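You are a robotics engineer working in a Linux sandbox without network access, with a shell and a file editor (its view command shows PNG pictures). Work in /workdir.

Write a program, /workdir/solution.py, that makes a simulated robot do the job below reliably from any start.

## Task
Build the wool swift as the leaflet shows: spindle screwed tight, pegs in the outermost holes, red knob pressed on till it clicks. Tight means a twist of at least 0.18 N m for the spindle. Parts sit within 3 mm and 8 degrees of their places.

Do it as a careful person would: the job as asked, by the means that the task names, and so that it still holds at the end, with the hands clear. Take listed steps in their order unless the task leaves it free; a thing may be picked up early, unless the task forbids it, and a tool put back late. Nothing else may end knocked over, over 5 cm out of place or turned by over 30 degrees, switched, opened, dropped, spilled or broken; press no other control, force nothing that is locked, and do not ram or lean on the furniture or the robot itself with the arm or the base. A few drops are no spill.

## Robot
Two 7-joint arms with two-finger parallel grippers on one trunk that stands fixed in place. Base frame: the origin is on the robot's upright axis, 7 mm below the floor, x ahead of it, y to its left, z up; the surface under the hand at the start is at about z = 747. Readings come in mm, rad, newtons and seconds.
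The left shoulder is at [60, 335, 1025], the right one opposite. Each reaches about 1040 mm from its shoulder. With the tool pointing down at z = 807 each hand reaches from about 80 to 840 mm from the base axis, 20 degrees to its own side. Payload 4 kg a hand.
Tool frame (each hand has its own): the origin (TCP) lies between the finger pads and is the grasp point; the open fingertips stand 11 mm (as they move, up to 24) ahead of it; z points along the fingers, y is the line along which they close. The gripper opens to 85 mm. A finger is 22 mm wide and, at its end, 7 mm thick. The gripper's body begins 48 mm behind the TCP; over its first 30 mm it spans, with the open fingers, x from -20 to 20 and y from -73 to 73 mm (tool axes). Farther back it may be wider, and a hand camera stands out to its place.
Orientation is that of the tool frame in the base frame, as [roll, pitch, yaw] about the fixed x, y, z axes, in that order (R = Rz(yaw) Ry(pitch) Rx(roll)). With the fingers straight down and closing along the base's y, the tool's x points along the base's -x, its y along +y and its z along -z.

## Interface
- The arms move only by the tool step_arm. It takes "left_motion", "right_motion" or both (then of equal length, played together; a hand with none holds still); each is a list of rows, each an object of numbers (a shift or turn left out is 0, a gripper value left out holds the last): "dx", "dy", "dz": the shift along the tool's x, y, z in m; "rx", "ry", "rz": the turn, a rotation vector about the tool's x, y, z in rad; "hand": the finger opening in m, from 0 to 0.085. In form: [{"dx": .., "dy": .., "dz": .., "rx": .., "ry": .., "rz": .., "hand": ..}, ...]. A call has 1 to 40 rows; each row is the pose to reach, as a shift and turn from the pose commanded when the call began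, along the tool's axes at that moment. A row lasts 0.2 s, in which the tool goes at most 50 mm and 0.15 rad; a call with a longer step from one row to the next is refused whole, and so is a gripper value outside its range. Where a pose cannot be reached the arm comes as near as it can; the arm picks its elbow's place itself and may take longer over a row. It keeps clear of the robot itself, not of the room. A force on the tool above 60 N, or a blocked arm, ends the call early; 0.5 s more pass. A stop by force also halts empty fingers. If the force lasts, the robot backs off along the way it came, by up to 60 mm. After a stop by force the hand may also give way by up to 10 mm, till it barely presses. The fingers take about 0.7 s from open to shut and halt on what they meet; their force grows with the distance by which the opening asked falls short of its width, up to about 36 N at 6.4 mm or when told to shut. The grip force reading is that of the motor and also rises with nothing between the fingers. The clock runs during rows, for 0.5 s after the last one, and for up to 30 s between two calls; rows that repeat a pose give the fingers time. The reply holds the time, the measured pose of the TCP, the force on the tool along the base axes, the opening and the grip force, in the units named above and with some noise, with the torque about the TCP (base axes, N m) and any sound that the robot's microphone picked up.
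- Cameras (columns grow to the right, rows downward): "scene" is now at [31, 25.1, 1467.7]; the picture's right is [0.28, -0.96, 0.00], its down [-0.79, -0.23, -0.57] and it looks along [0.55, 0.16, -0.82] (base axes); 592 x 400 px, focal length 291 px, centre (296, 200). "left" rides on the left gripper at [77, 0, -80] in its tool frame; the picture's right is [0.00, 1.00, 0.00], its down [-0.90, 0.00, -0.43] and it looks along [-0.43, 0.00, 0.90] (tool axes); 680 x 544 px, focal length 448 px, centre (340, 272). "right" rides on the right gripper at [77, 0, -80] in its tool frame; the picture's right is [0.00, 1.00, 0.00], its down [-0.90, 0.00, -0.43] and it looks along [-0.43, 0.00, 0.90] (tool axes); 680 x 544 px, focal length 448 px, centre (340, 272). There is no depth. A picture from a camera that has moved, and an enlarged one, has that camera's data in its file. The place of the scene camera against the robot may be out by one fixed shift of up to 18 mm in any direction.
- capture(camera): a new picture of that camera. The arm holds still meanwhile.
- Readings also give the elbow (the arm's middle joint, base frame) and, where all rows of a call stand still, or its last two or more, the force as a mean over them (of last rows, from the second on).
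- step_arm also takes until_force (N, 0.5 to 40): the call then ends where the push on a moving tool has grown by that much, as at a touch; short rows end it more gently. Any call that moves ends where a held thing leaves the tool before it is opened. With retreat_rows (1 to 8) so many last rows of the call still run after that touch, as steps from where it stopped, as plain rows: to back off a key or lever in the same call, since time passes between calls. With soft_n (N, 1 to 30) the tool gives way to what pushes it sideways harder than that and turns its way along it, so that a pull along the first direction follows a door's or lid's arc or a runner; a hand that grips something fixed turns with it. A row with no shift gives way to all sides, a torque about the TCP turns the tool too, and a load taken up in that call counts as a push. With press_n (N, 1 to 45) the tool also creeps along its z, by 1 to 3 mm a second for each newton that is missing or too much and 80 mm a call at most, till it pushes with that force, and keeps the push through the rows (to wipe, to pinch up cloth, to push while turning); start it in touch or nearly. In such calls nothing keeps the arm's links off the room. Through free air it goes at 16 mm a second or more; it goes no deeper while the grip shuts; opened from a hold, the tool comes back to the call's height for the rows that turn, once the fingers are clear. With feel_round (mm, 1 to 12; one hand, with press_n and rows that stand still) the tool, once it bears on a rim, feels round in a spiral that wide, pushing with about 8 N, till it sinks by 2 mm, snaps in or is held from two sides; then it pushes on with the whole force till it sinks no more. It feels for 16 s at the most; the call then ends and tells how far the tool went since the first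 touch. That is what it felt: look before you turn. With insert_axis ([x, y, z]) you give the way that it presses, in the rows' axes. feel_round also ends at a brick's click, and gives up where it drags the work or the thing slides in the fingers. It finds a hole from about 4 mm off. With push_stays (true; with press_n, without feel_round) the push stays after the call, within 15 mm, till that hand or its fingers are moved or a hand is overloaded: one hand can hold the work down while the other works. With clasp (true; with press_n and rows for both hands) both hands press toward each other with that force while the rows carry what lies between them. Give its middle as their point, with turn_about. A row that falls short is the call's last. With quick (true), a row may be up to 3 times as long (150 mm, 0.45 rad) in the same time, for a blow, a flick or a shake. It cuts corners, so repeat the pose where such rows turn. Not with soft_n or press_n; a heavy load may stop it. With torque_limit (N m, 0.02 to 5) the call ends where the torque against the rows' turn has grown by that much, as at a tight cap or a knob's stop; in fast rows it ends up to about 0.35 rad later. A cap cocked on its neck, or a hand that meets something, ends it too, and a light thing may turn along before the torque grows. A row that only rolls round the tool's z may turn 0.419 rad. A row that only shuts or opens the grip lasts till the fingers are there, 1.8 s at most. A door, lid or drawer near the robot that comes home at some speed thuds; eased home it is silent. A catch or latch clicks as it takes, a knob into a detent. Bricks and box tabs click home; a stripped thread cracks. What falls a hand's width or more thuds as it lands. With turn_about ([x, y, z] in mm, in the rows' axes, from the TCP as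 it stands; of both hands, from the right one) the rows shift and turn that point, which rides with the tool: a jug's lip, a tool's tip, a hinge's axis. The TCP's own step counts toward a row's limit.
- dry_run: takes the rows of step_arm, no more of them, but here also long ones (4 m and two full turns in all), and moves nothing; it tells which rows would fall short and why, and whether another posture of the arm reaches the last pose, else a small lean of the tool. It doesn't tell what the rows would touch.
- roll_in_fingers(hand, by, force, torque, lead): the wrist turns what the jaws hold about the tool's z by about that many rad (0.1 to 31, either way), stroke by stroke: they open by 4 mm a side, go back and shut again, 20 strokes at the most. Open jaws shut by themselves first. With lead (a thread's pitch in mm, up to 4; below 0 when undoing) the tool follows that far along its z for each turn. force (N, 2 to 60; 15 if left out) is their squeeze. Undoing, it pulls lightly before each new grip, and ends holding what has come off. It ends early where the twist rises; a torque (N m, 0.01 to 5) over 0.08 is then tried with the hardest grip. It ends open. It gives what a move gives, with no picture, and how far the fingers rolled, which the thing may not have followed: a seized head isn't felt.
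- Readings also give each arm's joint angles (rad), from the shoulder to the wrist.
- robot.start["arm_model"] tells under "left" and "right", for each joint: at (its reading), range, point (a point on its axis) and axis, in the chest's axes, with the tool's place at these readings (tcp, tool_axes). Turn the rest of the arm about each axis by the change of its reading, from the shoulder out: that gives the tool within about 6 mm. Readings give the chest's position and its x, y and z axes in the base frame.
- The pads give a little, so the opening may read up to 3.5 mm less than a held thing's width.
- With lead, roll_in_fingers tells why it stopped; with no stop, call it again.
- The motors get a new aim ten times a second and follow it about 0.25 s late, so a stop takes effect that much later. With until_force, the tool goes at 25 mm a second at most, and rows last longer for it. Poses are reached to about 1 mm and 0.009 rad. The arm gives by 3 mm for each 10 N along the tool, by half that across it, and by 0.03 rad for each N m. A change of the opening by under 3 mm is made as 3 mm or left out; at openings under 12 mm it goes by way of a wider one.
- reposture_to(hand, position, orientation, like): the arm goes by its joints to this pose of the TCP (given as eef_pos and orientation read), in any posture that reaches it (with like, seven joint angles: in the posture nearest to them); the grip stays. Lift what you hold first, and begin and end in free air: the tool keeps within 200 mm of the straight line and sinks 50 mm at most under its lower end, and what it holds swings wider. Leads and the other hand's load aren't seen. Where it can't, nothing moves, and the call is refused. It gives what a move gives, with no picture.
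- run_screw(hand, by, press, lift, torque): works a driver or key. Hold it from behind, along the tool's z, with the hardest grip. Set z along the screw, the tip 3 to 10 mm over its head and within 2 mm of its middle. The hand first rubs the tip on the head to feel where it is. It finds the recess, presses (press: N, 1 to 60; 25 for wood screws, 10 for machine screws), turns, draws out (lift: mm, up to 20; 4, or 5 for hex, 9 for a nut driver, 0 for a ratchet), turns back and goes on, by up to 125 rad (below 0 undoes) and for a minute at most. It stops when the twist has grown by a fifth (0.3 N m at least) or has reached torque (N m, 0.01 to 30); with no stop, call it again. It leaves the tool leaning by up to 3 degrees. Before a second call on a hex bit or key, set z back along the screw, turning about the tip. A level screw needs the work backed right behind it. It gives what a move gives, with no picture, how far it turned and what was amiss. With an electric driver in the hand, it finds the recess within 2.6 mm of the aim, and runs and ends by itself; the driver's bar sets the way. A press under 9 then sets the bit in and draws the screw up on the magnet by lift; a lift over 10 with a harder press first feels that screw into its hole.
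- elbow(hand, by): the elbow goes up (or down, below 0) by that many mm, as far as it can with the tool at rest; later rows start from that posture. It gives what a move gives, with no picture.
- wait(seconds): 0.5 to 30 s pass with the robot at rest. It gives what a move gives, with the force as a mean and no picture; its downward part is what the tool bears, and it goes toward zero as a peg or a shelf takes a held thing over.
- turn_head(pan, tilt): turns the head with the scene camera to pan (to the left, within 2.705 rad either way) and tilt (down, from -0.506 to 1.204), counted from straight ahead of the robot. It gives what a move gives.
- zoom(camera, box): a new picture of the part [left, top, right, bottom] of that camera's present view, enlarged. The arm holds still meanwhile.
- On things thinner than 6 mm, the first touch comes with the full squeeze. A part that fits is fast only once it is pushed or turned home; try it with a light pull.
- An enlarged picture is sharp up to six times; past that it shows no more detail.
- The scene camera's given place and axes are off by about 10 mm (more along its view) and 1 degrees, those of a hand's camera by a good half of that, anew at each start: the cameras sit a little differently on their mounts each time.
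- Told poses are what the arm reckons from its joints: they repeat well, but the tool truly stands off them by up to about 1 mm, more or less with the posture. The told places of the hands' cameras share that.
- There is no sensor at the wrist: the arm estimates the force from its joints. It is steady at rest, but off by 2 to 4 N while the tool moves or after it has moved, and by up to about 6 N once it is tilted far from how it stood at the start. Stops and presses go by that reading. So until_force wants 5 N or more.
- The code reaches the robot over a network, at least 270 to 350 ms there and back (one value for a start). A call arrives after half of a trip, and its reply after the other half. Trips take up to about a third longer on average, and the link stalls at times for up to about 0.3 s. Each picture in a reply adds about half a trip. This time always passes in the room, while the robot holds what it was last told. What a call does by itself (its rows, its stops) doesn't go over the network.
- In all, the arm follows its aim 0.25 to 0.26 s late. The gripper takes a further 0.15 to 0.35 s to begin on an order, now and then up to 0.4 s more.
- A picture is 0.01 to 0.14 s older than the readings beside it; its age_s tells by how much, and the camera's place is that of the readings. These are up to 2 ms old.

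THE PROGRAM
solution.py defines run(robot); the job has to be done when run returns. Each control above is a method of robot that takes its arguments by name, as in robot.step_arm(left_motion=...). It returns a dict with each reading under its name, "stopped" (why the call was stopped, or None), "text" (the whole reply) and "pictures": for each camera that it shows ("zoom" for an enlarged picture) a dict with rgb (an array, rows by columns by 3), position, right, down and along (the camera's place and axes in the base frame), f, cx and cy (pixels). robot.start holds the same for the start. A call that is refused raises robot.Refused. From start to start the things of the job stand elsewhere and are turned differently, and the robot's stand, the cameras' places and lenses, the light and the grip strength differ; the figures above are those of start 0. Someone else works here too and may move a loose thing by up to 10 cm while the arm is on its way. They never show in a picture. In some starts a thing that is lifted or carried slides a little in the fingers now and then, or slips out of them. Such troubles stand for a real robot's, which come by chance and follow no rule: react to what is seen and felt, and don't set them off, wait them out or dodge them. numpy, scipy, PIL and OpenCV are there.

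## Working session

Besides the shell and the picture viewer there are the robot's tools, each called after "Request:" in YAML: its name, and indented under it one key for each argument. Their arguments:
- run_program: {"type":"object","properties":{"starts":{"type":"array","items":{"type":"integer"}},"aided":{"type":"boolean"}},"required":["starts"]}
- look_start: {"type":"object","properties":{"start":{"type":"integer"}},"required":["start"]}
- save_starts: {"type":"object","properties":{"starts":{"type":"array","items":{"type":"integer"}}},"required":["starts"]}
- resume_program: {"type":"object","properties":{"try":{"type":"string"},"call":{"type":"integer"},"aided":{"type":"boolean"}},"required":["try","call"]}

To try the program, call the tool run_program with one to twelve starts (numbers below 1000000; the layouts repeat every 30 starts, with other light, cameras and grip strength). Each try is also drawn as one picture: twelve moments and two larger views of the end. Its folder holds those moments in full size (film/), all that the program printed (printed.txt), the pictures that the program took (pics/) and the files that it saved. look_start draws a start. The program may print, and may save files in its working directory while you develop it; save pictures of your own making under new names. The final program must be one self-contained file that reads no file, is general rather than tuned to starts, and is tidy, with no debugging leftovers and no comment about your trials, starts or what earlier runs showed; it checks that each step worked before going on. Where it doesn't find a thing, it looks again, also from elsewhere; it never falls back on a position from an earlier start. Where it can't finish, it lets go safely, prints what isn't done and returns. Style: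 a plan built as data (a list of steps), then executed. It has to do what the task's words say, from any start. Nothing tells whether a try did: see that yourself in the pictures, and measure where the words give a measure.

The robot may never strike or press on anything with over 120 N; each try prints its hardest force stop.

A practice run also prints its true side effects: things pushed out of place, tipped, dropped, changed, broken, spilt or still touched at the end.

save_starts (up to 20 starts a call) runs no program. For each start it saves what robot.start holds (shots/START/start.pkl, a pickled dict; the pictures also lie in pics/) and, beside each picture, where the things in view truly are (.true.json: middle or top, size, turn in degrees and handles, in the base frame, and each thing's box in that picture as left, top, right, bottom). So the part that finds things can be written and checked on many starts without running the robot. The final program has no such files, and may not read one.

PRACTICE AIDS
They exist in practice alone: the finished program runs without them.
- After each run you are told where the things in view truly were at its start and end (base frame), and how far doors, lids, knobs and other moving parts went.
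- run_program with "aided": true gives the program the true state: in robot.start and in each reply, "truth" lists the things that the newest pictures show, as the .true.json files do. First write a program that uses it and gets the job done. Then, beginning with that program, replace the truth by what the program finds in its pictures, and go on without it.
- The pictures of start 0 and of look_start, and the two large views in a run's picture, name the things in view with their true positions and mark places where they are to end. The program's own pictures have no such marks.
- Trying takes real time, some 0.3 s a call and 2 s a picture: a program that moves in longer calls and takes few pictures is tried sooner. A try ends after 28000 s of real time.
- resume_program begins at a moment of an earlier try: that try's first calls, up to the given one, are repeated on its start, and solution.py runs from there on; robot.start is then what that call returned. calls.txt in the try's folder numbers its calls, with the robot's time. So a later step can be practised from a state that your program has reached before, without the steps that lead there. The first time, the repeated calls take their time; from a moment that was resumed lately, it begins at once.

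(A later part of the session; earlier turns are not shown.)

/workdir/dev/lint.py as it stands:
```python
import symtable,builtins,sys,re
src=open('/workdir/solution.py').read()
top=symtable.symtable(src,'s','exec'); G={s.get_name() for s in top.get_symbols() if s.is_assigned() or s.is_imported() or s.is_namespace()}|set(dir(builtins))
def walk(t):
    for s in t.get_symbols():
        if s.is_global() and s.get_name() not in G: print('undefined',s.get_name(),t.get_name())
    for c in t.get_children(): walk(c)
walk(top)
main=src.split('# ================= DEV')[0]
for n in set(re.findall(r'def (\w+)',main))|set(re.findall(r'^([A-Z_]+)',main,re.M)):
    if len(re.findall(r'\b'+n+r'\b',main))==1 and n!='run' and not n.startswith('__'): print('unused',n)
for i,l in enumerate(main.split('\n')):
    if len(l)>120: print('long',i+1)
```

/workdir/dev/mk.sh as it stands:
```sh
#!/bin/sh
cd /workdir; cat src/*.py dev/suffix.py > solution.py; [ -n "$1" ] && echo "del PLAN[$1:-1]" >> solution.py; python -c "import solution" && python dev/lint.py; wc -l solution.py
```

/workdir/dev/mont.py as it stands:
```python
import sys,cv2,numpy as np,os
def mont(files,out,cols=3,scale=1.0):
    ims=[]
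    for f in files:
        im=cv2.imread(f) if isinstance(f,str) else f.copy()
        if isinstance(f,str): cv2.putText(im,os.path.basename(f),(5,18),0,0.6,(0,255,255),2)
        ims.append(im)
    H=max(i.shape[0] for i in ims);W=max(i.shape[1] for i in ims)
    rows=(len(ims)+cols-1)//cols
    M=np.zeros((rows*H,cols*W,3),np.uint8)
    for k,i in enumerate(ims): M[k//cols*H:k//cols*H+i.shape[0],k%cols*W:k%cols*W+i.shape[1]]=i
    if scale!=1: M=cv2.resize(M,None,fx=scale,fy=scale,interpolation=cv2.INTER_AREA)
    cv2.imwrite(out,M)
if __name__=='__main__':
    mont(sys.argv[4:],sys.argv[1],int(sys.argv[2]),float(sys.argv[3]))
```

```bash
cd /workdir && cat src/g_build.py
```

```text
# ---------------------------------------------------------------- building

CROSS = np.array([r * towards(heading) for heading in (0, 180, 90, 270) for r in (0, 35, 70, 100, 130)])
SWEEP = 280.0           # the radius kept free for the turning arms
THREAD = 4.5            # how far the spindle screws down
PITCH = 1.0
TIGHT = 0.3             # N m


@dataclass
class Joint:
    """How a part sits on its carrier: how high, at which headings, and how far it goes down from the first touch."""
    carriers: list
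    height: float
    headings: tuple
    depth: float
    force: float = 7.0
    offsets: tuple = (0.0,)


JOINTS = {
    "foot": Joint(["base"], 0, (90, 270), 18),
    "spindle": Joint(["base"], 9.5, ANY_HEADING, 8.5, force=6),
    "washer": Joint(["base"], 58, ANY_HEADING, 36),
    "lower arm": Joint(["base"], 67, ANY_HEADING, 27),
    "upper arm": Joint(["lower arm"], 0, (90, 270), 19),
    "knob": Joint(["lower arm"], 18.5, ANY_HEADING, 8.5),
    **dict.fromkeys(PEGS, Joint(["lower arm", "upper arm"], 2, ANY_HEADING, 14, 9, (OUTER_HOLE, -OUTER_HOLE))),
}
MATES = {"base": "foot", "lower arm": "upper arm"}


class Builder(Handler):
    """The steps of the leaflet."""

    def __init__(self, robot):
        super().__init__(robot)
        self.base, self.lower_arm = self.parts["base"], self.parts["lower arm"]
        self.fitted_pegs = []

    def foot_holds(self, foot, points):
        """The ways to hold the end of a foot, leaning away from the other hand: (cost, hand, grip, opening)."""
        for hand, outward, lean in itertools.product(self.hands, (0, 180), (-30, -40, -50, 52)):
            grip = pointing_down(112 * towards(outward) + 13 * UP, outward + 180 * (lean > 0), lean)
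            grip = grip.advanced(5 - fingertip(30))
            crowding = hand.crowding(foot @ grip, pointing_down(foot.p + 100 * UP, foot.heading + outward + 180))
            if hand.sign * towards(foot.heading + outward)[1] > 0.2 and crowding < 0.95:
                effort, gap = self.access(hand, foot @ grip, 30, points)
                yield effort + 2 * crowding ** 4, hand, grip, gap

    def arm_ends(self, stand):
        """Headings between two feet where the left hand may hold an arm, with the right one's strain at its far end."""
        for end in stand.heading + 45 + QUARTERS:
            hole = stand.p - OUTER_HOLE * towards(end)
            if abs(wrap(end - 90)) < 62:
                yield min(self.right.strain(*(pointing_down(hole + up * UP, 0) for up in (130, 240))), 5), end

    def choose_site(self):
        """Where the base is to lie, so that the swift turns freely in easy reach, and what lies in the way."""
        loose = [self.parts[name] for name in ("foot", "lower arm", "upper arm", "spindle")]
        fixed, points = self.obstacles(self.base, *loose), self.obstacles(self.base, loose[0], loose[-1])
        sites = [level((x, y, self.table.height), heading)
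                 for x in range(380, 700, 15) for y in range(-150, 300, 15) for heading in range(0, 180, 15)]
        feet = np.array([site @ CROSS for site in sites])

        def nearness(these, those, wanted=75):
            return (np.maximum(0, wanted - KDTree(those[:, :2]).query(these[..., :2])[0].min(1)) / 25) ** 3

        hindrance = np.array([nearness(feet[:, :10] if part.shape is FOOT else feet, part.skin) for part in loose])
        costs = (norm((feet[:, 0, :2] - (490, 50)) / 150) ** 2 + np.minimum(hindrance, 1.5).sum(0)
                 + nearness(feet, fixed) + 4 * nearness(feet[:, :1], fixed[fixed[:, 2] > feet[0, 0, 2] + 55], SWEEP)
                 + ~self.table.bears(feet, 40).all(1) + np.where(self.table.bears(feet, 20).all(1), 0, np.inf))
        best, = cheapest([(costs[k] + hold[0] + min(self.arm_ends(sites[k]))[0]
                           + self.right.strain(pointing_down(sites[k].p + 170 * UP, 30)), k)
                          for k in np.argsort(costs)[:200] for heading in (0, 90)
                          for hold in self.foot_holds(sites[k].spun(heading), points)], "stand the swift")
        return sites[best], [part for part, cost in zip(loose, hindrance[:, best]) if cost > 1.5]

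    def lay_base(self):
        site, in_the_way = self.choose_site()
        for part in in_the_way:
            self.lay_ready(part, [site.raised(40).spun(heading) for heading in ANY_HEADING], site @ CROSS)
        goals = [site, site.spun(180)]
        self.lay_down(self.take(self.base, goals), goals)
        if norm(self.base.pose.p - site.p) > 12:
            raise Trouble("the base did not stay where it was put")

    def check_bars(self, bars, view):
        """Looks for a bar of the swift, or for two crossed ones; each may turn by itself, but all share one hub."""
        for bar in bars:
            hub = bar.pose.p
            if not self.check(bar, view, (4 if len(bars) == 1 else 3, 4, 1, 0, 2 if "arm" in bar.name else 0, 4)):
                return False
            if bar.carrier:
                seen = bar.pose
                self.base.put(self.base.pose.shifted(seen.p - hub))
                bar.put(seen, bar.carrier)
        return True

    def bars_at(self, seat):
        """The bar that carries a seat, and the one that crosses it there."""
        mate = self.parts.get(MATES.get(seat.carrier.name))
        return [seat.carrier, mate] if seat.shape is not PEG and mate.carrier is seat.carrier else [seat.carrier]

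    def seats(self, name):
        """The places where a part belongs, each as a part that sits there."""
        joint = JOINTS[name]
        return [Part(name, KIT[name], level((offset, 0, joint.height), heading), self.parts[carrier])
                for carrier in joint.carriers for offset in joint.offsets for heading in joint.headings]

    def misfit(self, part):
        """How far a part is off the nearest of its seats, sideways and upwards, and that seat."""
        marks = [(0, 0, 0), (0, 0, 25) if part.shape.is_round else (25, 0, 0)]
        return min(((norm(off[:, :2]).mean(), off[0, 2], seat) for seat in self.seats(part.name)
                    for off in [seat.pose.inv @ part.pose @ marks - marks]), key=first)

    def is_on(self, part):
        """Whether a part is on its seat, though perhaps not right down; if so, it moves with its carrier from now."""
        aside, proud, seat = self.misfit(part)
        if part.carrier in self.hands or aside > 4 or not -8 < proud < JOINTS[part.name].depth - 3:
            return False
        part.put(part.pose, seat.carrier)
        return True

    def mount(self, name, seats=None):
        """Takes a part to the handiest of its seats and leaves it there."""
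        part, seats = self.parts[name], seats or self.seats(name)
        if not self.is_on(part):
            goals = [seat.pose for seat in seats]
            hand = self.take(part, goals)
            seat = seats[cheapest([self.best_goal(hand, part, part.place.inv, goals)], f"fit the {name}")[0]]
            self.insert(hand, seat, JOINTS[name])
            self.let_go(hand)
            part.put(seat.pose, seat.carrier)

    def lookouts(self, hand, tool, seat):
        """Poses near the tool's from which the camera looks down on the load and its seat, side by side."""
        part, points, covers = hand.load, self.obstacles(hand.load), self.covers(hand.load)
        bars, marks = np.vstack([bar.skin for bar in self.bars_at(seat)]), [part.shape.skin, *part.shape.rims[:1]]

        def cost(pose):
            view, load = hand.view_from(pose), pose @ part.place
            return (norm((pose.p - tool.p) / (300, 300, 60)) + min(hand.strain(pose), 5) / 10 + self.whim() / 3
                    + max(0, angle_between(view.eye.p - seat.pose.p, UP) - 50) / 15
                    - 3 * view.share_shown(bars, seat.pose.p, [Cover(load, grown(part.shape.boxes, 3))])
                    - 2 * sum(view.share_shown(load @ each, load.p, covers) for each in marks))

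        lean = np.arctan2(tool.x[2], -tool.z[2])
        steep = tool.nudged((0, 0, 0, 0, np.clip(lean, -0.2, 0.7) - lean, 0))
        poses = [steep.shifted(aside * towards(heading) + up * UP)
                 for aside in (25, 55, 90, 130) for heading in range(0, 360, 30) for up in (0, 30, 80)]
        best = []
        for pose in sorted((pose for pose in poses if self.is_free(hand, pose, points)), key=cost):
            if all(norm(pose.p - other.p) > 45 for other in best):
                best.append(pose)
        if not best:
            raise NoWay(f"there is no way to see the seat of the {part.name}")
        return best[:3]

    def feel_tip(self, hand, seat, unsure):
        """Touches the load's tip on the bar beside its hole, to learn where it is along the unsure direction."""
        part, bar, x = hand.load, seat.carrier, seat.place.p[0]
        tool = Pose(seat.pose.R, bar.pose @ (x - np.copysign(22, x), 0, bar.shape.size[2])) @ part.place.inv
        self.fly(hand, tool.raised(22))
        with hand.partner.standing_firm():
            is_touching = hand.lower(tool.p[2] - 15, 6, 1.5, tries=2 if hand.partner.holds_work else 4) > 3
        if is_touching:
            way = part.pose.R @ unsure
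            part.put(part.pose.shifted((tool.p[2] - hand.pose.p[2]) / way[2] * way), hand)
        hand.move(hand.pose.raised(16), 8)

    def insert(self, hand, seat, joint):
        """Lines the load up over its seat by eye, and lowers it there by feel."""
        part, gripped = hand.load, hand.load.place

        def tool(lift):
            return (seat.pose @ part.place.inv).raised(lift)

        def goes_down():
            with hand.partner.standing_firm():
                hand.lower(tool(-4.5).p[2], joint.force, 1.5, tries=1 if hand.partner.holds_work else 4)
            return hand.pose.p[2] < tool(min(joint.depth / 2, 6.5)).p[2]

        for lookout in self.lookouts(hand, tool(joint.depth + 20), seat):
            self.travel(hand, lookout)
            view = hand.look()
            if (self.check_load(hand, view) or part.shape.is_round) and self.check_bars(self.bars_at(seat), view):
                break
        else:
            raise Trouble(f"the {part.name} and its seat are not seen where they should be")
        if part.shape is PEG and norm(part.place.p - gripped.p) > 3 and view.eye.z[2] < -0.8:
            self.feel_tip(hand, seat, part.pose.inv @ view.eye.p)
        elif part.shape is SPINDLE:
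            self.feel_tip(hand, seat, UP)
        self.fly(hand, tool(joint.depth + 16))
        hand.settle(tool(joint.depth + 5))
        if goes_down():
            return
        for lift, feeling in ((0, {}), (5, {"feel_round": 5})):
            hand.move(hand.pose.raised(lift), 3)
            with hand.partner.standing_firm():
                hand.press(8, 1, **feeling)
            if goes_down():
                return
        raise Trouble(f"the {part.name} did not go down")

    def measure(self, part):
        """How far a fitted part stands proud of its seat, by a slanting look at it and its carrier."""
        _, proud, seat = self.misfit(part)
        aslant = (seat.carrier if part.shape.is_round else part).pose.heading + 45
        view = self.view_of(part.middle, 240 if part.shape.is_round else 320, (-30, -20, -10, 0),
                            dislike=lambda eye: abs(wrap(eye.heading - aslant, 90)) / 15)
        part.put(part.pose)
        if self.check_bars(self.bars_at(seat), view):
            part.put(level(seat.pose.p + proud * UP, part.pose.heading), seat.carrier)
            slack = (0.6, 0.6, 5, 3, 3, 0) if part.shape.is_round else (0.6, 0.6, 5, 0.5, 3, 4)
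            if self.check(part, view, slack, Pose(), STILL_THERE if part.shape.is_round else 0.7):
                return self.misfit(part)[1]
        part.put(part.pose)
        raise Trouble(f"the {part.name} is not seen in its place")

    def fit_part(self, name, seats=None):
        """Puts a part on, looks whether it is right down, and presses on it till it is."""
        self.mount(name, seats)
        part = self.parts[name]
        for allowed, force in ((1.5, 10), (1.8, 16), (2.2, 28), (3, None)):
            if self.measure(part) < allowed:
                part.place = level(self.misfit(part)[2].place.p, part.place.heading)
                return
            if force:
                spot = 0 if part.shape in (PEG, FOOT) else 19
                self.push_down(part.pose @ (spot, 0, part.shape.size[2]), force)
        part.put(part.pose)
        raise Trouble(f"the {name} stands proud")

    def hold(self, hand, bar, grip, gap):
        """Takes hold of a bar that is to stay on the swift."""
        self.travel(hand, (bar.pose @ grip).raised(90))
        hand.grip(85)
        if not self.check_bars([bar], hand.look()):
            raise Trouble(f"the {bar.name} is not where it was")
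        hand.grip(gap)
        self.close_on(hand, bar.pose @ grip, bar.shape.width(grip))

    def screw_in_spindle(self):
        """One hand holds a foot while the other turns the spindle till it is tight."""
        spindle = self.parts["spindle"]
        self.mount("spindle")
        points = self.obstacles()
        holder, grip, gap, foot = cheapest([(*hold, foot) for foot in (self.base, self.parts["foot"])
                                            for hold in self.foot_holds(foot.pose, points)], "hold the base")
        self.hold(holder, foot, grip, gap)
        driver, seat = holder.partner, self.seats("spindle")[0]
        grip, = cheapest([(driver.strain(seat.pose @ grip) + cost, grip) for cost, grip in grips(SPINDLE, seat.pose)],
                         "turn the spindle")
        self.travel(driver, (seat.pose @ grip).raised(90))
        driver.grip(85)
        if not self.check_bars(self.bars_at(seat), driver.look()):
            raise Trouble("the base is not where it was")
        driver.grip(60)
        spindle.put(spindle.pose)   # counts as loose, to be looked for, unless the fingers find it there
        self.close_on(driver, (seat.pose @ grip).raised(-1), SPINDLE.pinch[1])
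        rolled = 0
        for _ in range(4):
            reply = driver.call("roll_in_fingers", hand=driver.side, by=18, force=15, torque=TIGHT, lead=PITCH)
            rolled += abs(reply["fingers rolled"])
            if reply["stopped"]:
                break
        for hand in (driver, holder):
            self.let_go(hand)
        spindle.put(seat.pose.raised(-THREAD), self.base)
        is_down = rolled / (2 * np.pi) * PITCH > THREAD - 1.5 or self.measure(spindle) < 2 - THREAD
        if not (is_down and "rose to the torque" in reply["text"]):
            raise Trouble("the spindle is not tight")
        spindle.put(seat.pose.raised(-THREAD), self.base)

    def fit_lower_arm(self):
        """It goes on pointing so that the upper arm can still be lifted off the table."""
        seats = self.seats("lower arm")
        waiting = KDTree(self.parts["upper arm"].skin[:, :2])
        room = [min(120, waiting.query(seat.skin[:, :2])[0].min()) for seat in seats]
        self.fit_part("lower arm", [seat for seat, gap in zip(seats, room) if gap > max(room) - 10])

    def knob_is_fast(self):
        """Whether it has been heard to click, and not to pop off again since."""
        return ["pop", *(sound for sound in self.sounds if sound in ("click", "snap", "pop"))][-1] != "pop"

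    def click_on_knob(self):
        knob = self.parts["knob"]
        if not self.is_on(knob):
            self.sounds.clear()
            self.mount("knob")
        for force in (35, 45):
            if not self.knob_is_fast():
                self.measure(knob)
                self.push_down(knob.pose @ (0, 0, 22), force)
        if not self.knob_is_fast():
            raise Trouble("the knob did not click")

    def turn_arms(self, holes, empty):
        """The left hand takes the arm opposite an empty hole, brings it to its own side, midway between two feet,
        and keeps hold of it. Gives that hole."""
        hand, arms = self.left, self.lower_arm

        def options():
            points = self.obstacles(above=arms.pose.p[2])
            ends = self.arm_ends(self.base.pose)
            for hole, (strain, end), radius, flip in itertools.product(holes, ends, (135, 85), (0, 180)):
                grip = pointing_down((-radius * np.sign(hole.place.p[0]), 0, fingertip(30) - 2), flip)
                angle, arm = wrap(end - bearing(arms.pose.p - hole.pose.p)), hole.carrier.pose
                if hole in empty or abs(angle) > 45:
                    effort, gap = self.access(hand, arm @ grip, 30, points)
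                    effort += hand.strain(*(arm.spun(a) @ grip for a in spaced(0, angle))) + 3 * strain + 200 / radius
                    yield effort + abs(angle) / 60 + 100 * (hole not in empty), hole, grip, gap, end

        for _ in range(3):
            hole, grip, gap, end = cheapest(options(), "hold an arm")
            self.hold(hand, hole.carrier, grip, gap)
            hub, angle = level(arms.pose.p), wrap(end - bearing(arms.pose.p - hole.pose.p))
            turns = [hub.spun(a) @ hub.inv for a in np.linspace(0, angle, int(abs(angle) / 4) + 2)]
            hand.follow([each @ hand.pose for each in turns + turns[-1:]])
            arms.put(turns[-1] @ arms.pose, self.base)
            if hole in empty:
                return hole
            self.let_go(hand)
        raise Trouble("no empty hole could be brought round")

    def fit_peg(self):
        """The right hand pushes the handiest peg in while the left holds the other end of that arm."""
        waiting = [self.parts[name] for name in PEGS if name not in self.fitted_pegs]
        peg = min(waiting, key=lambda peg: (peg.carrier in (None, self.parts["block"]), peg.pose.tilt > 30))
        seats = self.seats(peg.name)
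        holes = seats[::len(ANY_HEADING)]
        if not self.is_on(peg):
            taken = np.array([self.parts[name].pose.p for name in PEGS if name != peg.name])
            empty = [hole for hole in holes if norm(taken - hole.pose.p).min() > 20]
        else:
            empty = [hole for hole in holes if norm(peg.pose.p - hole.pose.p) < 20]
        hole = self.turn_arms(holes, empty)
        seats = [seat for seat in seats if norm(seat.pose.p - hole.pose.p) < 1]
        try:
            self.fit_part(peg.name, seats)
        except NoWay:
            self.let_go(self.left)
            self.lay_ready(peg, [seat.pose for seat in seats])
            raise
        self.let_go(self.left)
        self.fitted_pegs.append(peg.name)

    def free_hands(self, keep_load=False):
        """Lets go of what is only held or has slipped away, and lays down what is carried unless it is to be kept."""
        for hand in self.hands:
            hand.call("wait", seconds=0.5)
            if hand.load and hand.gap > 3 and hand.pose.p[2] < self.table.height + 200:
                with suppress(Stuck):
                    hand.move(hand.pose.raised(45), 10)
        for hand in self.hands:
            if hand.is_shut and not (hand.load and hand.gap > 3):
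                self.let_go(hand)
        for hand in self.hands:
            if hand.load and not keep_load:
                self.lay_down(hand, self.resting_places(hand.load))

    def stand_clear(self):
        self.free_hands()
        for hand in self.hands:
            self.park(hand)

    def give_up(self):
        """Stands clear as best it can; a load that cannot be laid aside is lowered where it is."""
        with suppress(Trouble):
            return self.stand_clear()
        for hand in self.hands:
            with suppress(Trouble):
                if hand.load:
                    hand.lower(hand.pose.p[2] + self.table.height - hand.load.skin[:, 2].min(), 8, 3)
            with suppress(Trouble):
                if hand.is_shut:
                    self.let_go(hand)
                self.park(hand)

    def take_stock(self):
        """After trouble: frees the hands and finds everything anew, first what was lost in mid-air."""
        with suppress(NoWay):
            self.free_hands(keep_load=self.setbacks % 2)
        loose = [part for part in self.others() if not part.carrier]
        for part in sorted(loose, key=lambda part: -part.skin[:, 2].min()):
            self.find(part)
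        for part in loose:
            if part.name in JOINTS:
                self.is_on(part)
        self.check_block()


PLAN = [
    ("find the parts", Builder.survey),
    ("lay the base where there is room", Builder.lay_base),
    ("cross the foot over the base", Builder.fit_part, "foot"),
    ("screw the spindle in tight", Builder.screw_in_spindle),
    ("put the washer on", Builder.fit_part, "washer"),
    ("put the lower arm on", Builder.fit_lower_arm),
    ("cross the upper arm over it", Builder.fit_part, "upper arm"),
    ("press the knob on till it clicks", Builder.click_on_knob),
    *[(f"push {name} into an outermost hole", Builder.fit_peg) for name in PEGS],
    ("press the knob on again if it has popped off", Builder.click_on_knob),
    ("stand clear", Builder.stand_clear),
]
ATTEMPTS = 8


def carry_out(builder, title, step, *arguments):
    for attempt in range(ATTEMPTS):
        builder.setbacks = attempt
        try:
            if attempt and step is not Builder.survey:
                builder.take_stock()
            step(builder, *arguments)
            return True
        except Trouble as trouble:
            print(f"{title}: {trouble}")
    return False


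def run(robot):
    builder = Builder(robot)
    for number, entry in enumerate(PLAN):
        if not carry_out(builder, *entry):
            print("Not done:", "; ".join(title for title, *_ in PLAN[number:]))
            builder.give_up()
            return
    print("The swift is built.")
```

```bash
cd /workdir && sed -i 's/STILL_THERE if part.shape.is_round else 0.7):/STILL_THERE if part.shape.is_round else 0.65):/' src/g_build.py && sh dev/mk.sh 5 && cat dev/tr.sh dev/tb.sh
```

```text
1898 solution.py
#!/bin/sh
# tr.sh RUNDIR FROMPATTERN [extra exclude]
awk "/$2/{f=1} f" /workdir/runs/$1/trace.txt | grep -v -E "elbo|wait|short${3:+|$3}" | sed -e 's/  */ /g' -e 's/\[ /[/g' -e 's/; the commanded pose now.*got//' -e "s/{'until_force': \([0-9.]*\)}/u\1/" | cut -c1-${W:-200}
#!/bin/sh
# tb.sh RUNDIR BEFORE AFTER : the lines round each trouble
grep -v -E "elbo|wait| short [-0-9]" /workdir/runs/$1/trace.txt | grep -B${2:-3} -A${3:-3} -E "TROUBLE|Traceback" | sed -e 's/  */ /g' -e 's/\[ /[/g' -e 's/; the commanded pose.*//' -e "s/{'until_force': \([0-9.]*\)}/u\1/" -e 's/hand out of reach, approached as far as the arm can//' | cut -c1-${W:-190}
```

Request:
run_program:
  starts: [31,42,46,22,34,37]
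  aided: true

```text
start 31: the program ran to its end; ended at 727 s after 248 calls; force stops 0; side effects: none; picture: runs/042_start31/film.png
truly, at the start (base frame, mm): swift base middle [574.0, -30.0, 742.0], turned 165.0 degrees; cross foot middle [679.0, 95.0, 742.0], turned 165.0 degrees; thick washer middle [540.0, -307.0, 758.0], turned 147.0 degrees; swift arm middle [810.0, 211.0, 741.0], turned 5.0 degrees; swift arm middle [673.0, 317.0, 741.0], turned 12.0 degrees; skein peg middle [508.0, -209.0, 795.0], turned 147.0 degrees; skein peg middle [550.0, -236.0, 795.0], turned 147.0 degrees; skein peg middle [592.0, -263.0, 795.0], turned 147.0 degrees; skein peg middle [634.0, -290.0, 795.0], turned 147.0 degrees; spindle middle [740.0, -361.0, 752.0], turned 85.0 degrees; red knob middle [596.0, -343.0, 764.0], turned -123.0 degrees; drilled block middle [552.0, -279.0, 746.0], turned -123.0 degrees
truly, at the end (base frame, mm): swift base middle [547.0, 76.0, 742.0], turned -166.0 degrees; cross foot middle [547.0, 76.0, 742.0], turned 106.0 degrees; thick washer middle [547.0, 77.0, 795.0], turned -51.0 degrees; swift arm middle [810.0, 211.0, 741.0], turned 5.0 degrees; swift arm middle [673.0, 317.0, 741.0], turned 12.0 degrees; skein peg middle [508.0, -209.0, 795.0], turned 147.0 degrees; skein peg middle [550.0, -236.0, 795.0], turned 147.0 degrees; skein peg middle [592.0, -263.0, 795.0], turned 147.0 degrees; skein peg middle [634.0, -290.0, 795.0], turned 147.0 degrees; spindle middle [547.0, 76.0, 783.0], turned -172.0 degrees; red knob middle [596.0, -343.0, 764.0], turned -123.0 degrees; drilled block middle [552.0, -279.0, 746.0], turned -123.0 degrees
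screw the spindle in tight: the spindle is not where it was
The swift is built.

start 42: the program ran to its end; ended at 650 s after 213 calls; force stops 0; side effects: none; picture: runs/042_start42/film.png
truly, at the start (base frame, mm): swift base middle [482.0, 136.0, 756.0], turned -97.0 degrees; cross foot middle [497.0, 321.0, 756.0], turned -4.0 degrees; thick washer middle [499.0, -231.0, 771.0], turned -171.0 degrees; swift arm middle [525.0, 398.0, 755.0], turned -1.0 degrees; swift arm middle [532.0, 476.0, 755.0], turned 3.0 degrees; skein peg middle [410.0, -180.0, 809.0], turned -171.0 degrees; skein peg middle [459.0, -172.0, 809.0], turned -171.0 degrees; skein peg middle [508.0, -164.0, 809.0], turned -171.0 degrees; skein peg middle [558.0, -156.0, 809.0], turned -171.0 degrees; spindle middle [355.0, -13.0, 766.0], turned 21.0 degrees; red knob middle [565.0, -220.0, 778.0], turned -81.0 degrees; drilled block middle [489.0, -202.0, 760.0], turned -81.0 degrees; leaflet middle [728.0, 50.0, 880.0], turned -91.0 degrees
truly, at the end (base frame, mm): swift base middle [381.0, 167.0, 756.0], turned -44.0 degrees; cross foot middle [381.0, 167.0, 756.0], turned 45.0 degrees; thick washer middle [381.0, 167.0, 809.0], turned -59.0 degrees; swift arm middle [525.0, 398.0, 755.0], turned -1.0 degrees; swift arm middle [532.0, 476.0, 755.0], turned 3.0 degrees; skein peg middle [410.0, -180.0, 809.0], turned -171.0 degrees; skein peg middle [459.0, -172.0, 809.0], turned -171.0 degrees; skein peg middle [508.0, -164.0, 809.0], turned -171.0 degrees; skein peg middle [558.0, -156.0, 809.0], turned -171.0 degrees; spindle middle [381.0, 167.0, 796.0], turned 18.0 degrees; red knob middle [565.0, -220.0, 778.0], turned -81.0 degrees; drilled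 block middle [489.0, -202.0, 760.0], turned -81.0 degrees; wool ball middle [810.0, -440.0, 777.0], turned -130.0 degrees
The swift is built.

start 46: the program ran to its end; ended at 724 s after 246 calls; force stops 0; side effects: none; picture: runs/042_start46/film.png
truly, at the start (base frame, mm): swift base middle [580.0, 193.0, 753.0], turned -177.0 degrees; cross foot middle [577.0, 62.0, 753.0], turned 158.0 degrees; thick washer middle [580.0, -291.0, 768.0], turned -179.0 degrees; swift arm middle [633.0, 249.0, 752.0], turned -1.0 degrees; swift arm middle [733.0, 330.0, 752.0], turned 2.0 degrees; skein peg middle [498.0, -228.0, 806.0], turned -179.0 degrees; skein peg middle [548.0, -227.0, 806.0], turned -179.0 degrees; skein peg middle [598.0, -225.0, 806.0], turned -179.0 degrees; skein peg middle [648.0, -224.0, 806.0], turned -179.0 degrees; spindle middle [654.0, -366.0, 762.0], turned 90.0 degrees; red knob middle [647.0, -289.0, 775.0], turned -89.0 degrees; drilled block middle [574.0, -261.0, 757.0], turned -89.0 degrees
truly, at the end (base frame, mm): swift base middle [531.0, 60.0, 753.0], turned -151.0 degrees; cross foot middle [531.0, 60.0, 753.0], turned 120.0 degrees; thick washer middle [532.0, 60.0, 806.0], turned -76.0 degrees; swift arm middle [633.0, 249.0, 752.0], turned -1.0 degrees; swift arm middle [733.0, 330.0, 752.0], turned 2.0 degrees; skein peg middle [498.0, -228.0, 806.0], turned -179.0 degrees; skein peg middle [548.0, -227.0, 806.0], turned -179.0 degrees; skein peg middle [598.0, -225.0, 806.0], turned -179.0 degrees; skein peg middle [648.0, -224.0, 806.0], turned -179.0 degrees; spindle middle [531.0, 60.0, 793.0], turned -129.0 degrees; red knob middle [647.0, -289.0, 775.0], turned -89.0 degrees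; drilled block middle [574.0, -261.0, 757.0], turned -89.0 degrees
lay the base where there is room: the left fingers met something on their way down
The swift is built.

start 22: the program ran to its end; ended at 633 s after 208 calls; force stops 0; side effects: none; picture: runs/042_start22/film.png
truly, at the start (base frame, mm): swift base middle [548.0, 17.0, 756.0], turned -67.0 degrees; cross foot middle [498.0, 250.0, 756.0], turned 10.0 degrees; thick washer middle [472.0, -306.0, 772.0], turned 156.0 degrees; swift arm middle [571.0, 340.0, 755.0], turned 2.0 degrees; swift arm middle [556.0, 448.0, 755.0], turned 4.0 degrees; skein peg middle [425.0, -214.0, 809.0], turned 156.0 degrees; skein peg middle [471.0, -234.0, 809.0], turned 156.0 degrees; skein peg middle [517.0, -255.0, 809.0], turned 156.0 degrees; skein peg middle [562.0, -275.0, 809.0], turned 156.0 degrees; spindle middle [701.0, -109.0, 766.0], turned -156.0 degrees; red knob middle [533.0, -333.0, 778.0], turned -114.0 degrees; drilled block middle [479.0, -276.0, 760.0], turned -114.0 degrees; leaflet middle [869.0, 34.0, 880.0], turned -88.0 degrees; wool ball middle [888.0, -462.0, 777.0], turned -127.0 degrees; wool ball middle [922.0, -360.0, 777.0], turned -177.0 degrees
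truly, at the end (base frame, mm): swift base middle [470.0, 77.0, 756.0], turned -31.0 degrees; cross foot middle [470.0, 77.0, 756.0], turned -120.0 degrees; thick washer middle [470.0, 78.0, 810.0], turned -62.0 degrees; swift arm middle [571.0, 340.0, 755.0], turned 2.0 degrees; swift arm middle [556.0, 448.0, 755.0], turned 4.0 degrees; skein peg middle [425.0, -214.0, 809.0], turned 156.0 degrees; skein peg middle [471.0, -234.0, 809.0], turned 156.0 degrees; skein peg middle [517.0, -255.0, 809.0], turned 156.0 degrees; skein peg middle [562.0, -275.0, 809.0], turned 156.0 degrees; spindle middle [470.0, 77.0, 797.0], turned 166.0 degrees; red knob middle [533.0, -333.0, 778.0], turned -114.0 degrees; drilled block middle [479.0, -276.0, 760.0], turned -114.0 degrees
The swift is built.

start 34: the program ran to its end; ended at 698 s after 234 calls; force stops 0; side effects: none; picture: runs/042_start34/film.png
truly, at the start (base frame, mm): swift base middle [638.0, -102.0, 758.0], turned 41.0 degrees; cross foot middle [491.0, -67.0, 758.0], turned -89.0 degrees; thick washer middle [585.0, -353.0, 774.0], turned 176.0 degrees; swift arm middle [643.0, 239.0, 757.0], turned 2.0 degrees; swift arm middle [634.0, 364.0, 757.0], turned 4.0 degrees; skein peg middle [509.0, -282.0, 811.0], turned 176.0 degrees; skein peg middle [559.0, -286.0, 811.0], turned 176.0 degrees; skein peg middle [609.0, -289.0, 811.0], turned 176.0 degrees; skein peg middle [659.0, -292.0, 811.0], turned 176.0 degrees; spindle middle [629.0, -495.0, 768.0], turned 5.0 degrees; red knob middle [652.0, -357.0, 780.0], turned -94.0 degrees; drilled block middle [582.0, -322.0, 762.0], turned -94.0 degrees
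truly, at the end (base frame, mm): swift base middle [471.0, 31.0, 758.0], turned -32.0 degrees; cross foot middle [471.0, 31.0, 758.0], turned -120.0 degrees; thick washer middle [471.0, 31.0, 812.0], turned -62.0 degrees; swift arm middle [643.0, 239.0, 757.0], turned 2.0 degrees; swift arm middle [634.0, 364.0, 757.0], turned 4.0 degrees; skein peg middle [509.0, -282.0, 811.0], turned 176.0 degrees; skein peg middle [559.0, -286.0, 811.0], turned 176.0 degrees; skein peg middle [609.0, -289.0, 811.0], turned 176.0 degrees; skein peg middle [659.0, -292.0, 811.0], turned 176.0 degrees; spindle middle [471.0, 31.0, 799.0], turned 7.0 degrees; red knob middle [652.0, -357.0, 780.0], turned -94.0 degrees; drilled block middle [582.0, -322.0, 762.0], turned -94.0 degrees
The swift is built.

start 37: the program ran to its end; ended at 816 s after 281 calls; force stops 0; side effects: none; picture: runs/042_start37/film.png
truly, at the start (base frame, mm): swift base middle [516.0, 101.0, 749.0], turned -46.0 degrees; cross foot middle [408.0, 258.0, 749.0], turned 175.0 degrees; thick washer middle [525.0, -275.0, 765.0], turned -167.0 degrees; swift arm middle [452.0, 393.0, 748.0], turned -176.0 degrees; swift arm middle [544.0, 506.0, 748.0], turned 3.0 degrees; skein peg middle [432.0, -230.0, 802.0], turned -167.0 degrees; skein peg middle [481.0, -219.0, 802.0], turned -167.0 degrees; skein peg middle [530.0, -208.0, 802.0], turned -167.0 degrees; skein peg middle [579.0, -197.0, 802.0], turned -167.0 degrees; spindle middle [297.0, -357.0, 759.0], turned 44.0 degrees; red knob middle [590.0, -261.0, 771.0], turned -77.0 degrees; drilled block middle [513.0, -247.0, 753.0], turned -77.0 degrees; wool ball middle [820.0, -311.0, 770.0], turned -178.0 degrees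; wool ball middle [784.0, -412.0, 770.0], turned -128.0 degrees; leaflet middle [787.0, 150.0, 873.0], turned -86.0 degrees
truly, at the end (base frame, mm): swift base middle [439.0, 58.0, 749.0], turned -17.0 degrees; cross foot middle [439.0, 58.0, 749.0], turned -106.0 degrees; thick washer middle [439.0, 58.0, 803.0], turned -46.0 degrees; swift arm middle [452.0, 393.0, 748.0], turned -176.0 degrees; swift arm middle [544.0, 506.0, 748.0], turned 3.0 degrees; skein peg middle [432.0, -230.0, 802.0], turned -167.0 degrees; skein peg middle [481.0, -219.0, 802.0], turned -167.0 degrees; skein peg middle [530.0, -208.0, 802.0], turned -167.0 degrees; skein peg middle [579.0, -197.0, 802.0], turned -167.0 degrees; spindle middle [439.0, 58.0, 790.0], turned 28.0 degrees; red knob middle [590.0, -261.0, 771.0], turned -77.0 degrees; drilled block middle [513.0, -247.0, 753.0], turned -77.0 degrees; wool ball middle [784.0, -412.0, 770.0], turned -128.0 degrees
find the parts: the lower arm is nowhere to be seen
The swift is built.
```

```bash
cd /workdir && W=170 sh dev/tr.sh 042_start37 "STEP find" "xxxx" | head -60; ls runs/042_start37 | head -30
```

```text
4 3 STEP find the parts cpu 0
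7 12 turn r [460.4, -509.9, 1017.0] F [1.5, 1.7, 0.6] g 85.1 {'pan': 0.05, 'tilt': 0.9} 
30 52 examine lower arm [460. 398. 766.4] False 
33 67 examine lower arm [350. -500. 747.] False 
36 72 examine lower arm [550. -500. 747.] False 
38 75 examine lower arm [750. -500. 747.] False 
44 90 examine lower arm [350. -280. 747.] False 
49 102 examine lower arm [550. -280. 747.] False 
54 115 examine lower arm [750. -280. 747.] False 
57 124 examine lower arm [350. -60. 747.] False 
59 128 examine lower arm [550. -60. 747.] False 
64 138 examine lower arm [750. -60. 747.] False 
68 153 examine lower arm [350. 160. 747.] False 
70 157 examine lower arm [550. 160. 747.] False 
74 165 examine lower arm [750. 160. 747.] False 
76 174 examine lower arm [350. 380. 747.] False 
85 192 examine lower arm [550. 380. 747.] False 
85 192 TROUBLE the lower arm is nowhere to be seen
88 208 turn r [460.4, -510.2, 1016.7] F [0.4, 0.2, -0.8] g 85.1 {'pan': 0.05, 'tilt': 0.9} 
111 253 examine lower arm [466. 404.9 754.4] True [451.9 393.3 739.3] h3.7 t0.2 ERR [-0.1 0.2 -0.7] yaw -176 tilt 0
115 266 examine upper arm [558.6 519. 754. ] True [543.5 505.4 739.3] h2.9 t0.4 ERR [-0.5 -0.6 -0.7] yaw 3 tilt 180
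121 286 examine base [531.6 111.9 755.2] True [515.5 101.6 740. ] h134.1 t0.6 ERR [-0.6 0.6 0. ] yaw -46 tilt 0
126 298 examine foot [423.1 269.5 754.3] True [407.1 258.1 741.1] h175.1 t1.2 ERR [-0.9 -0.1 1.1] yaw 175 tilt 0
134 321 examine block [527.8 -235.6 756.6] True [514.2 -246.6 742. ] h102.6 t1.1 ERR [1.3 0.3 -1. ] yaw -77 tilt 0
136 326 see block ok 0.82 [514.8 -246.8 739.7] h102.6 t0.0 d [0.5 -0.1 0. ] [0. 0. -0.] ERR [1.8 0.2 -3.3]
136 326 see washer ok 1.00 [526.3 -275.5 759.7] h-77.4 t0.0 d [-0.1 0.5 -0. ] [0. 0. -0.] ERR [1.3 -0.5 -0.8]
136 326 see knob ok 1.00 [592.1 -260.8 759.7] h-77.4 t0.0 d [0.3 0.6 0. ] [0. 0. -0.] ERR [2.1 0.2 -0.3]
136 326 see peg 1 ok 0.90 [434.2 -230.1 745.7] h-77.4 t0.5 d [0. -0. 0.] [-0.4 -0.3 0. ] ERR [1.9 0.3 -0.3]
136 326 see peg 2 ok 0.86 [483. -219.1 745.7] h-77.4 t0.2 d [-0. -0. 0.] [-0.1 0.2 -0. ] ERR [2.1 -0. -0.3]
136 326 see peg 3 ok 0.96 [531.8 -208.2 745.7] h-77.4 t0.4 d [0. -0. 0.] [-0.2 -0.3 -0. ] ERR [1.5 -0. -0.3]
136 326 see peg 4 ok 0.86 [580.7 -197.3 745.7] h-77.4 t0.8 d [0.1 -0. 0. ] [-0.3 -0.7 -0. ] ERR [1. -0. -0.3]
138 332 turn r [460.3, -509.6, 1016.6] F [2.0, -0.9, 1.7] g 85.1 {'pan': 0.05, 'tilt': 0.9} 
151 353 examine spindle [297.7 -359.4 754.3] True [266.6 -324.1 759.8] h43.5 t89.2 ERR [0.3 0.6 1.5] yaw 44 tilt 90
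151 353 STEP lay the base where there is room cpu 75
151 353 site [440. 60. 739.7] h165.0 t0.0 [] table 739.7 [7, 7] [-19.6 -12.7 -3.5]
151 353 pick base
154 369 see base ok 1.00 [515.3 101.3 739.7] h134.1 t0.0 d [-0.1 -0.3 -0. ] [0. 0. 0.] ERR [-0.7 0.3 -0.3]
158 378 step l [490.8, 127.1, 764.9] F [0.8, -0.4, 1.1] g 52.4 u8 
160 382 step l [491.1, 126.4, 765.3] F [0.8, -0.5, 0.2] g 30.0 
161 384 picked left [491.2 126.5 795.7] h-45.5 t0.1 twist -38/-20
164 389 see base HELD ok 0.99 [439.9 60.3 774.2] h164.9 t0.2 d [-0.2 0.1 0. ] [-0. -0.1 0.1] ERR [-0.1 0.3 -0.8]
166 394 step l [406.0, 68.3, 765.5] F [0.3, -0.3, 1.9] g 30.0 u8 
169 398 see base ok 0.99 [439.5 59.3 739.7] h164.7 t0.0 d [-0.5 -0.7 0. ] [0. 0. -0.3] ERR [-0.5 0.3 -0.3]
169 398 STEP cross the foot over the base cpu 84
169 398 pick foot
176 413 see foot ok 0.99 [408. 257.9 739.7] h175.1 t0.0 d [0.9 -0. -0. ] [0. 0. 0.] ERR [0. -0.1 -0.3]
179 421 step r [353.2, 261.8, 764.8] F [0.6, -0.3, 1.4] g 52.4 u8 
181 424 step r [353.0, 262.9, 765.6] F [0.6, 0.2, 0.2] g 30.0 
182 426 picked right [353.4 263. 795.6] h-4.9 t0.5 twist -66/-69
182 426 insert foot
185 436 see foot HELD ok 1.00 [517.6 104.3 778.4] h-105.4 t0.6 d [0.3 -0. -0.6] [-0. 0.4 0. ] ERR [0.6 0.2 0.4]
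185 436 see base ok 0.76 [439.8 59.1 739.7] h164.6 t0.0 d [0.3 -0.2 -0. ] [0. 0. -0.1] ERR [-0.2 0.1 -0.3]
190 448 step r [425.4, 5.5, 765.6] F [1.2, -1.0, 1.9] g 30.0 u7.0 ["stopped in row 19 (right hand): touch"]
191 450 step r [425.4, 5.7, 765.6] F [-0.2, -0.5, 2.1] g 30.0 u7.0 ["stopped in row 4 (right hand): touch"]
191 450 inserted [425.4 5.7 765.6] h74.6 t0.5 [0.3 0.4]
196 460 see base ok 0.77 [439.6 58.3 739.6] h164.8 t0.0 d [-0.2 -0.8 -0. ] [0. 0. 0.2] ERR [-0.4 0.3 -0.4]
196 460 see foot ok 0.99 [439.6 58.3 738.8] h-105.5 t0.1 d [0. -0. -0.8] [-0.1 0. -0.1] ERR [-0.4 -0.7 -1.2]
196 460 MEASURE foot [0.1 -0.8]
196 460 STEP screw the spindle in tight cpu 86
196 460 pick spindle
calls.txt
checks.pkl
film
film.png
fit_185_base.jpg
fit_196_base.jpg
fit_265_base.jpg
fit_265_washer.jpg
joints.txt
pics
printed.txt
solution.py
state2.pkl
trace.txt
trouble85.pkl
```

```bash
cd /workdir && cat dev/lib.py dev/pics.py dev/refind.py tmp/v.py; head -70 runs/042_start37/calls.txt | cut -c1-120
```

```text
import sys,pickle,glob,os,json,functools
sys.path.insert(0,'/workdir/dev')
SRC=''.join(open(f).read() for f in sorted(glob.glob('/workdir/src/*.py')))
SRC=SRC.replace("    return Match(pose, (0.15","    globals()['LAST'] = dict(swell=swell[0], n=len(points), off=offsets, cl=clarity, pts=points)\n    return Match(pose, (0.15")
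exec(compile(SRC,'all','exec'))
from mont import mont
np.set_printoptions(precision=2,suppress=True,linewidth=200)
def records(pattern):
    for d in sorted(glob.glob('/workdir/runs/'+pattern)):
        if not os.path.exists(d+'/checks.pkl'): continue
        pics=sorted((f for f in glob.glob(d+'/pics/*.png') if '/000_' not in f),key=lambda f:int(os.path.basename(f).split('_')[0]))
        with open(d+'/checks.pkl','rb') as f:
            while True:
                try: r=pickle.load(f)
                except EOFError: break
                r['run']=os.path.basename(d); r['file']=pics[r['pic']] if r['pic']<len(pics) else None
                if r['file']: yield r
@functools.lru_cache(40)
def _pic(f):
    j=json.load(open(f[:-4]+'.json')); j['rgb']=cv2.imread(f)[...,::-1]; return j
P=lambda p: p and Pose(*p)
CC=lambda cs: [Cover(P(p),b,d) for p,b,d in cs]
def mkview(r):
    j=_pic(r['file']); v=View(j); v.rgb=j['rgb']; v.eye=P(r['eye']); v.table_tint=r['tint']; v.covers=CC(r['vcov']); return v
def err(r,pose):
    sh=KIT[r['name']]
    return min((pose@sh.middle-t['centre'] for t in r['truth']),key=norm,default=np.full(3,np.nan))
def draw(v,shape,pose,covers=(),im=None,k=2):
    if im is None: im=cv2.resize(v.rgb[...,::-1],None,fx=k,fy=k,interpolation=cv2.INTER_CUBIC)
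    p,n,r=outline(shape,pose,v,covers)
    if len(p):
        o,c=find_edges(v,p,n,r,shape.tint,2)
        for q,ok in zip(v.project(p),(abs(o)<1.6)&(c>.25)):
            cv2.circle(im,tuple(np.round(((q+.5)*k-.5)*8).astype(int)),8,(0,255,0) if ok else (255,0,255),-1,cv2.LINE_AA,3)
    return im
def crop(im,v,p,w=400,h=None,k=2):
    c=(v.project(np.array(p))+.5)*k
    return cv2.getRectSubPix(im,(w,h or w),tuple(map(float,np.round(c)+.5)))
def label(im,t): cv2.putText(im,t,(3,14),0,.5,(0,255,255),1,cv2.LINE_AA); return im
def tile(ims,cols,out='/workdir/tmp/m.png'):
    ims=ims+[0*ims[0]]*(-len(ims)%cols)
    cv2.imwrite(out,np.vstack([np.hstack(ims[i:i+cols]) for i in range(0,len(ims),cols)]))
def loadstate(run,name='state2'):
    st=pickle.load(open(f'/workdir/runs/{run}/{name}.pkl','rb')); T=Table.__new__(Table); T.__dict__=st['table']; st['T']=T; return st
def picview(run,name,st=None,tint=None):
    j=_pic(f'/workdir/runs/{run}/pics/{name}.png'); v=View(j); v.rgb=j['rgb']; v.table_tint=v.greenest_tint() if tint is None else tint
    if st and name[-4:] in('left','ight'):
        m,t,_=st['hands'][name[-1:]=='t' and name[-2]=='h']; v.table_tint=np.median(t,0)
        if m: v.eye=v.eye.nudged(np.median(m,0))
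    return v
def picof(run,call):
    """the name of the picture taken in that call"""
    import re
    n=[int(l.split()[0]) for l in open(f'/workdir/runs/{run}/calls.txt') if re.search(r' s (capture|zoom)',l)]
    pics=sorted((f for f in glob.glob(f'/workdir/runs/{run}/pics/*.png') if '/000_' not in f),key=lambda f:int(os.path.basename(f).split('_')[0]))
    return [os.path.basename(p)[:-4] for c,p in zip(n,pics) if c<=call][-2:]
"""pics.py SCALE COLS RUN:CALL[:n] ... : the last (n) pictures taken up to that call"""
exec(open('/workdir/dev/lib.py').read())
fs=[]
for a in sys.argv[3:]:
    run,c,*n=a.split(':'); fs+=[f'/workdir/runs/{run}/pics/{p}.png' for p in picof(run,int(c))[-int(n[0]) if n else -1:]]
print([os.path.basename(f) for f in fs]); mont(fs,'/workdir/tmp/m.png',int(sys.argv[2]),float(sys.argv[1]))
"""refind.py RUN TROUBLECALL PART CALL.. : replays the search on recorded pictures"""
exec(open('/workdir/dev/lib.py').read())
def bench(run,tc):
    st=loadstate(run,'trouble%s'%tc); b=Builder.__new__(Builder); b.table=st['T']; b.hands=[]; b.parts={n:Part(n,KIT[n]) for n in KIT}
    for n,(pl,c) in st['parts'].items():
        b.parts[n].place=P(pl); b.parts[n].carrier=b.parts.get(c)
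        if c in('left','right'): b.parts[n].place=Pose(*st['poses'][c=='right'][:2])@P(pl)
    return b,st
if __name__=='__main__':
    run,tc,name,*calls=sys.argv[1:]; b,st=bench(run,tc); part=b.parts[name]; ims=[]
    for c in calls:
        vs=[picview(run,p,st) for p in picof(run,int(c))]; cov=b.covers(part,2.5); pt=part.middle
        S=search(part,vs[0],b.table,(pt-320,pt+320),cov)[:6]
        for m in S[:4]: print('  %.2f'%m.support,m.pose@part.shape.middle,'%.0f'%m.pose.tilt)
        m=triangulate(part.shape,[s.pose for s in S],vs,cov); print('tri %.2f'%m.support,m.pose and (m.pose@part.shape.middle,round(m.pose.tilt)))
        for v in vs: ims.append(draw(v,part.shape,m.pose if m.support>.3 else S[0].pose,cov,k=.9) if S else cv2.resize(v.rgb[...,::-1],None,fx=.9,fy=.9))
    tile(ims,2)
exec(open('/workdir/dev/plan.py').read().split("if __name__")[0])
def restore(run,name=None):
    name=name or sorted((os.path.basename(f)[:-4] for f in glob.glob(f'runs/{run}/trouble*')),key=lambda s:int(s[7:]))[-1]
    b=setup(int(run.split('start')[1])%30); st=loadstate(run,name); b.table=st['T']
    for n,(pl,c) in st['parts'].items(): b.parts[n].place=P(pl); b.parts[n].carrier=b.parts.get(c)
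    return b
if __name__=='__main__':
  for run,name in(('038_start7','peg 3'),('038_start7','peg 4'),('038_start28','knob')):
    b=restore(run); p=b.parts[name]
    for k in range(3):
        t=time.process_time(); m=p.middle
        try: h=b.take(p,[s.pose for s in b.seats(name)]); print(name,'taken',h.side,NOTE); break
        except Trouble as e: print(name,e,m,p.middle,[(h.side,h.pose.p,h.pose.z) for h in b.hands if norm(h.pose.p-h.rest.p)>9],'%.0f'%(time.process_time()-t))
1 1.2 s wait
2 1.6 s capture
3 3.0 s wait
4 3.5 s capture
5 7.3 s step_arm
6 10.9 s step_arm
7 12.3 s turn_head
8 12.7 s capture
9 13.3 s zoom
10 13.8 s zoom
11 14.4 s zoom
12 14.9 s zoom
13 15.4 s zoom
14 19.6 s step_arm
15 20.0 s capture
16 22.3 s step_arm
17 22.7 s capture
18 26.9 s step_arm
19 30.4 s step_arm
20 31.5 s elbow
21 32.0 s capture
22 36.0 s step_arm
23 36.3 s capture
24 43.9 s step_arm
25 45.7 s elbow
26 47.0 s step_arm
27 49.1 s step_arm
28 49.5 s capture
29 52.5 s step_arm
30 52.9 s capture
31 64.4 s step_arm
32 66.9 s step_arm
33 67.3 s capture
34 70.4 s step_arm
35 71.5 s elbow
36 71.9 s capture
37 74.9 s step_arm
38 75.3 s capture
39 80.1 s step_arm
40 81.8 s elbow
41 87.2 s step_arm
42 88.7 s step_arm
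43 90.3 s elbow
44 90.7 s capture
45 96.7 s step_arm
46 98.0 s step_arm
47 99.2 s step_arm
48 102.0 s step_arm
49 102.3 s capture
50 107.3 s step_arm
51 107.7 s capture
52 112.7 s step_arm
53 114.7 s elbow
54 115.1 s capture
55 119.0 s step_arm
56 124.1 s step_arm
57 124.5 s capture
58 128.0 s step_arm
59 128.5 s capture
60 131.6 s step_arm
61 131.9 s capture
62 135.1 s step_arm
63 138.1 s elbow
64 138.5 s capture
65 146.6 s step_arm
66 151.3 s step_arm
67 153.1 s elbow
68 153.4 s capture
69 156.9 s step_arm
70 157.3 s capture
```

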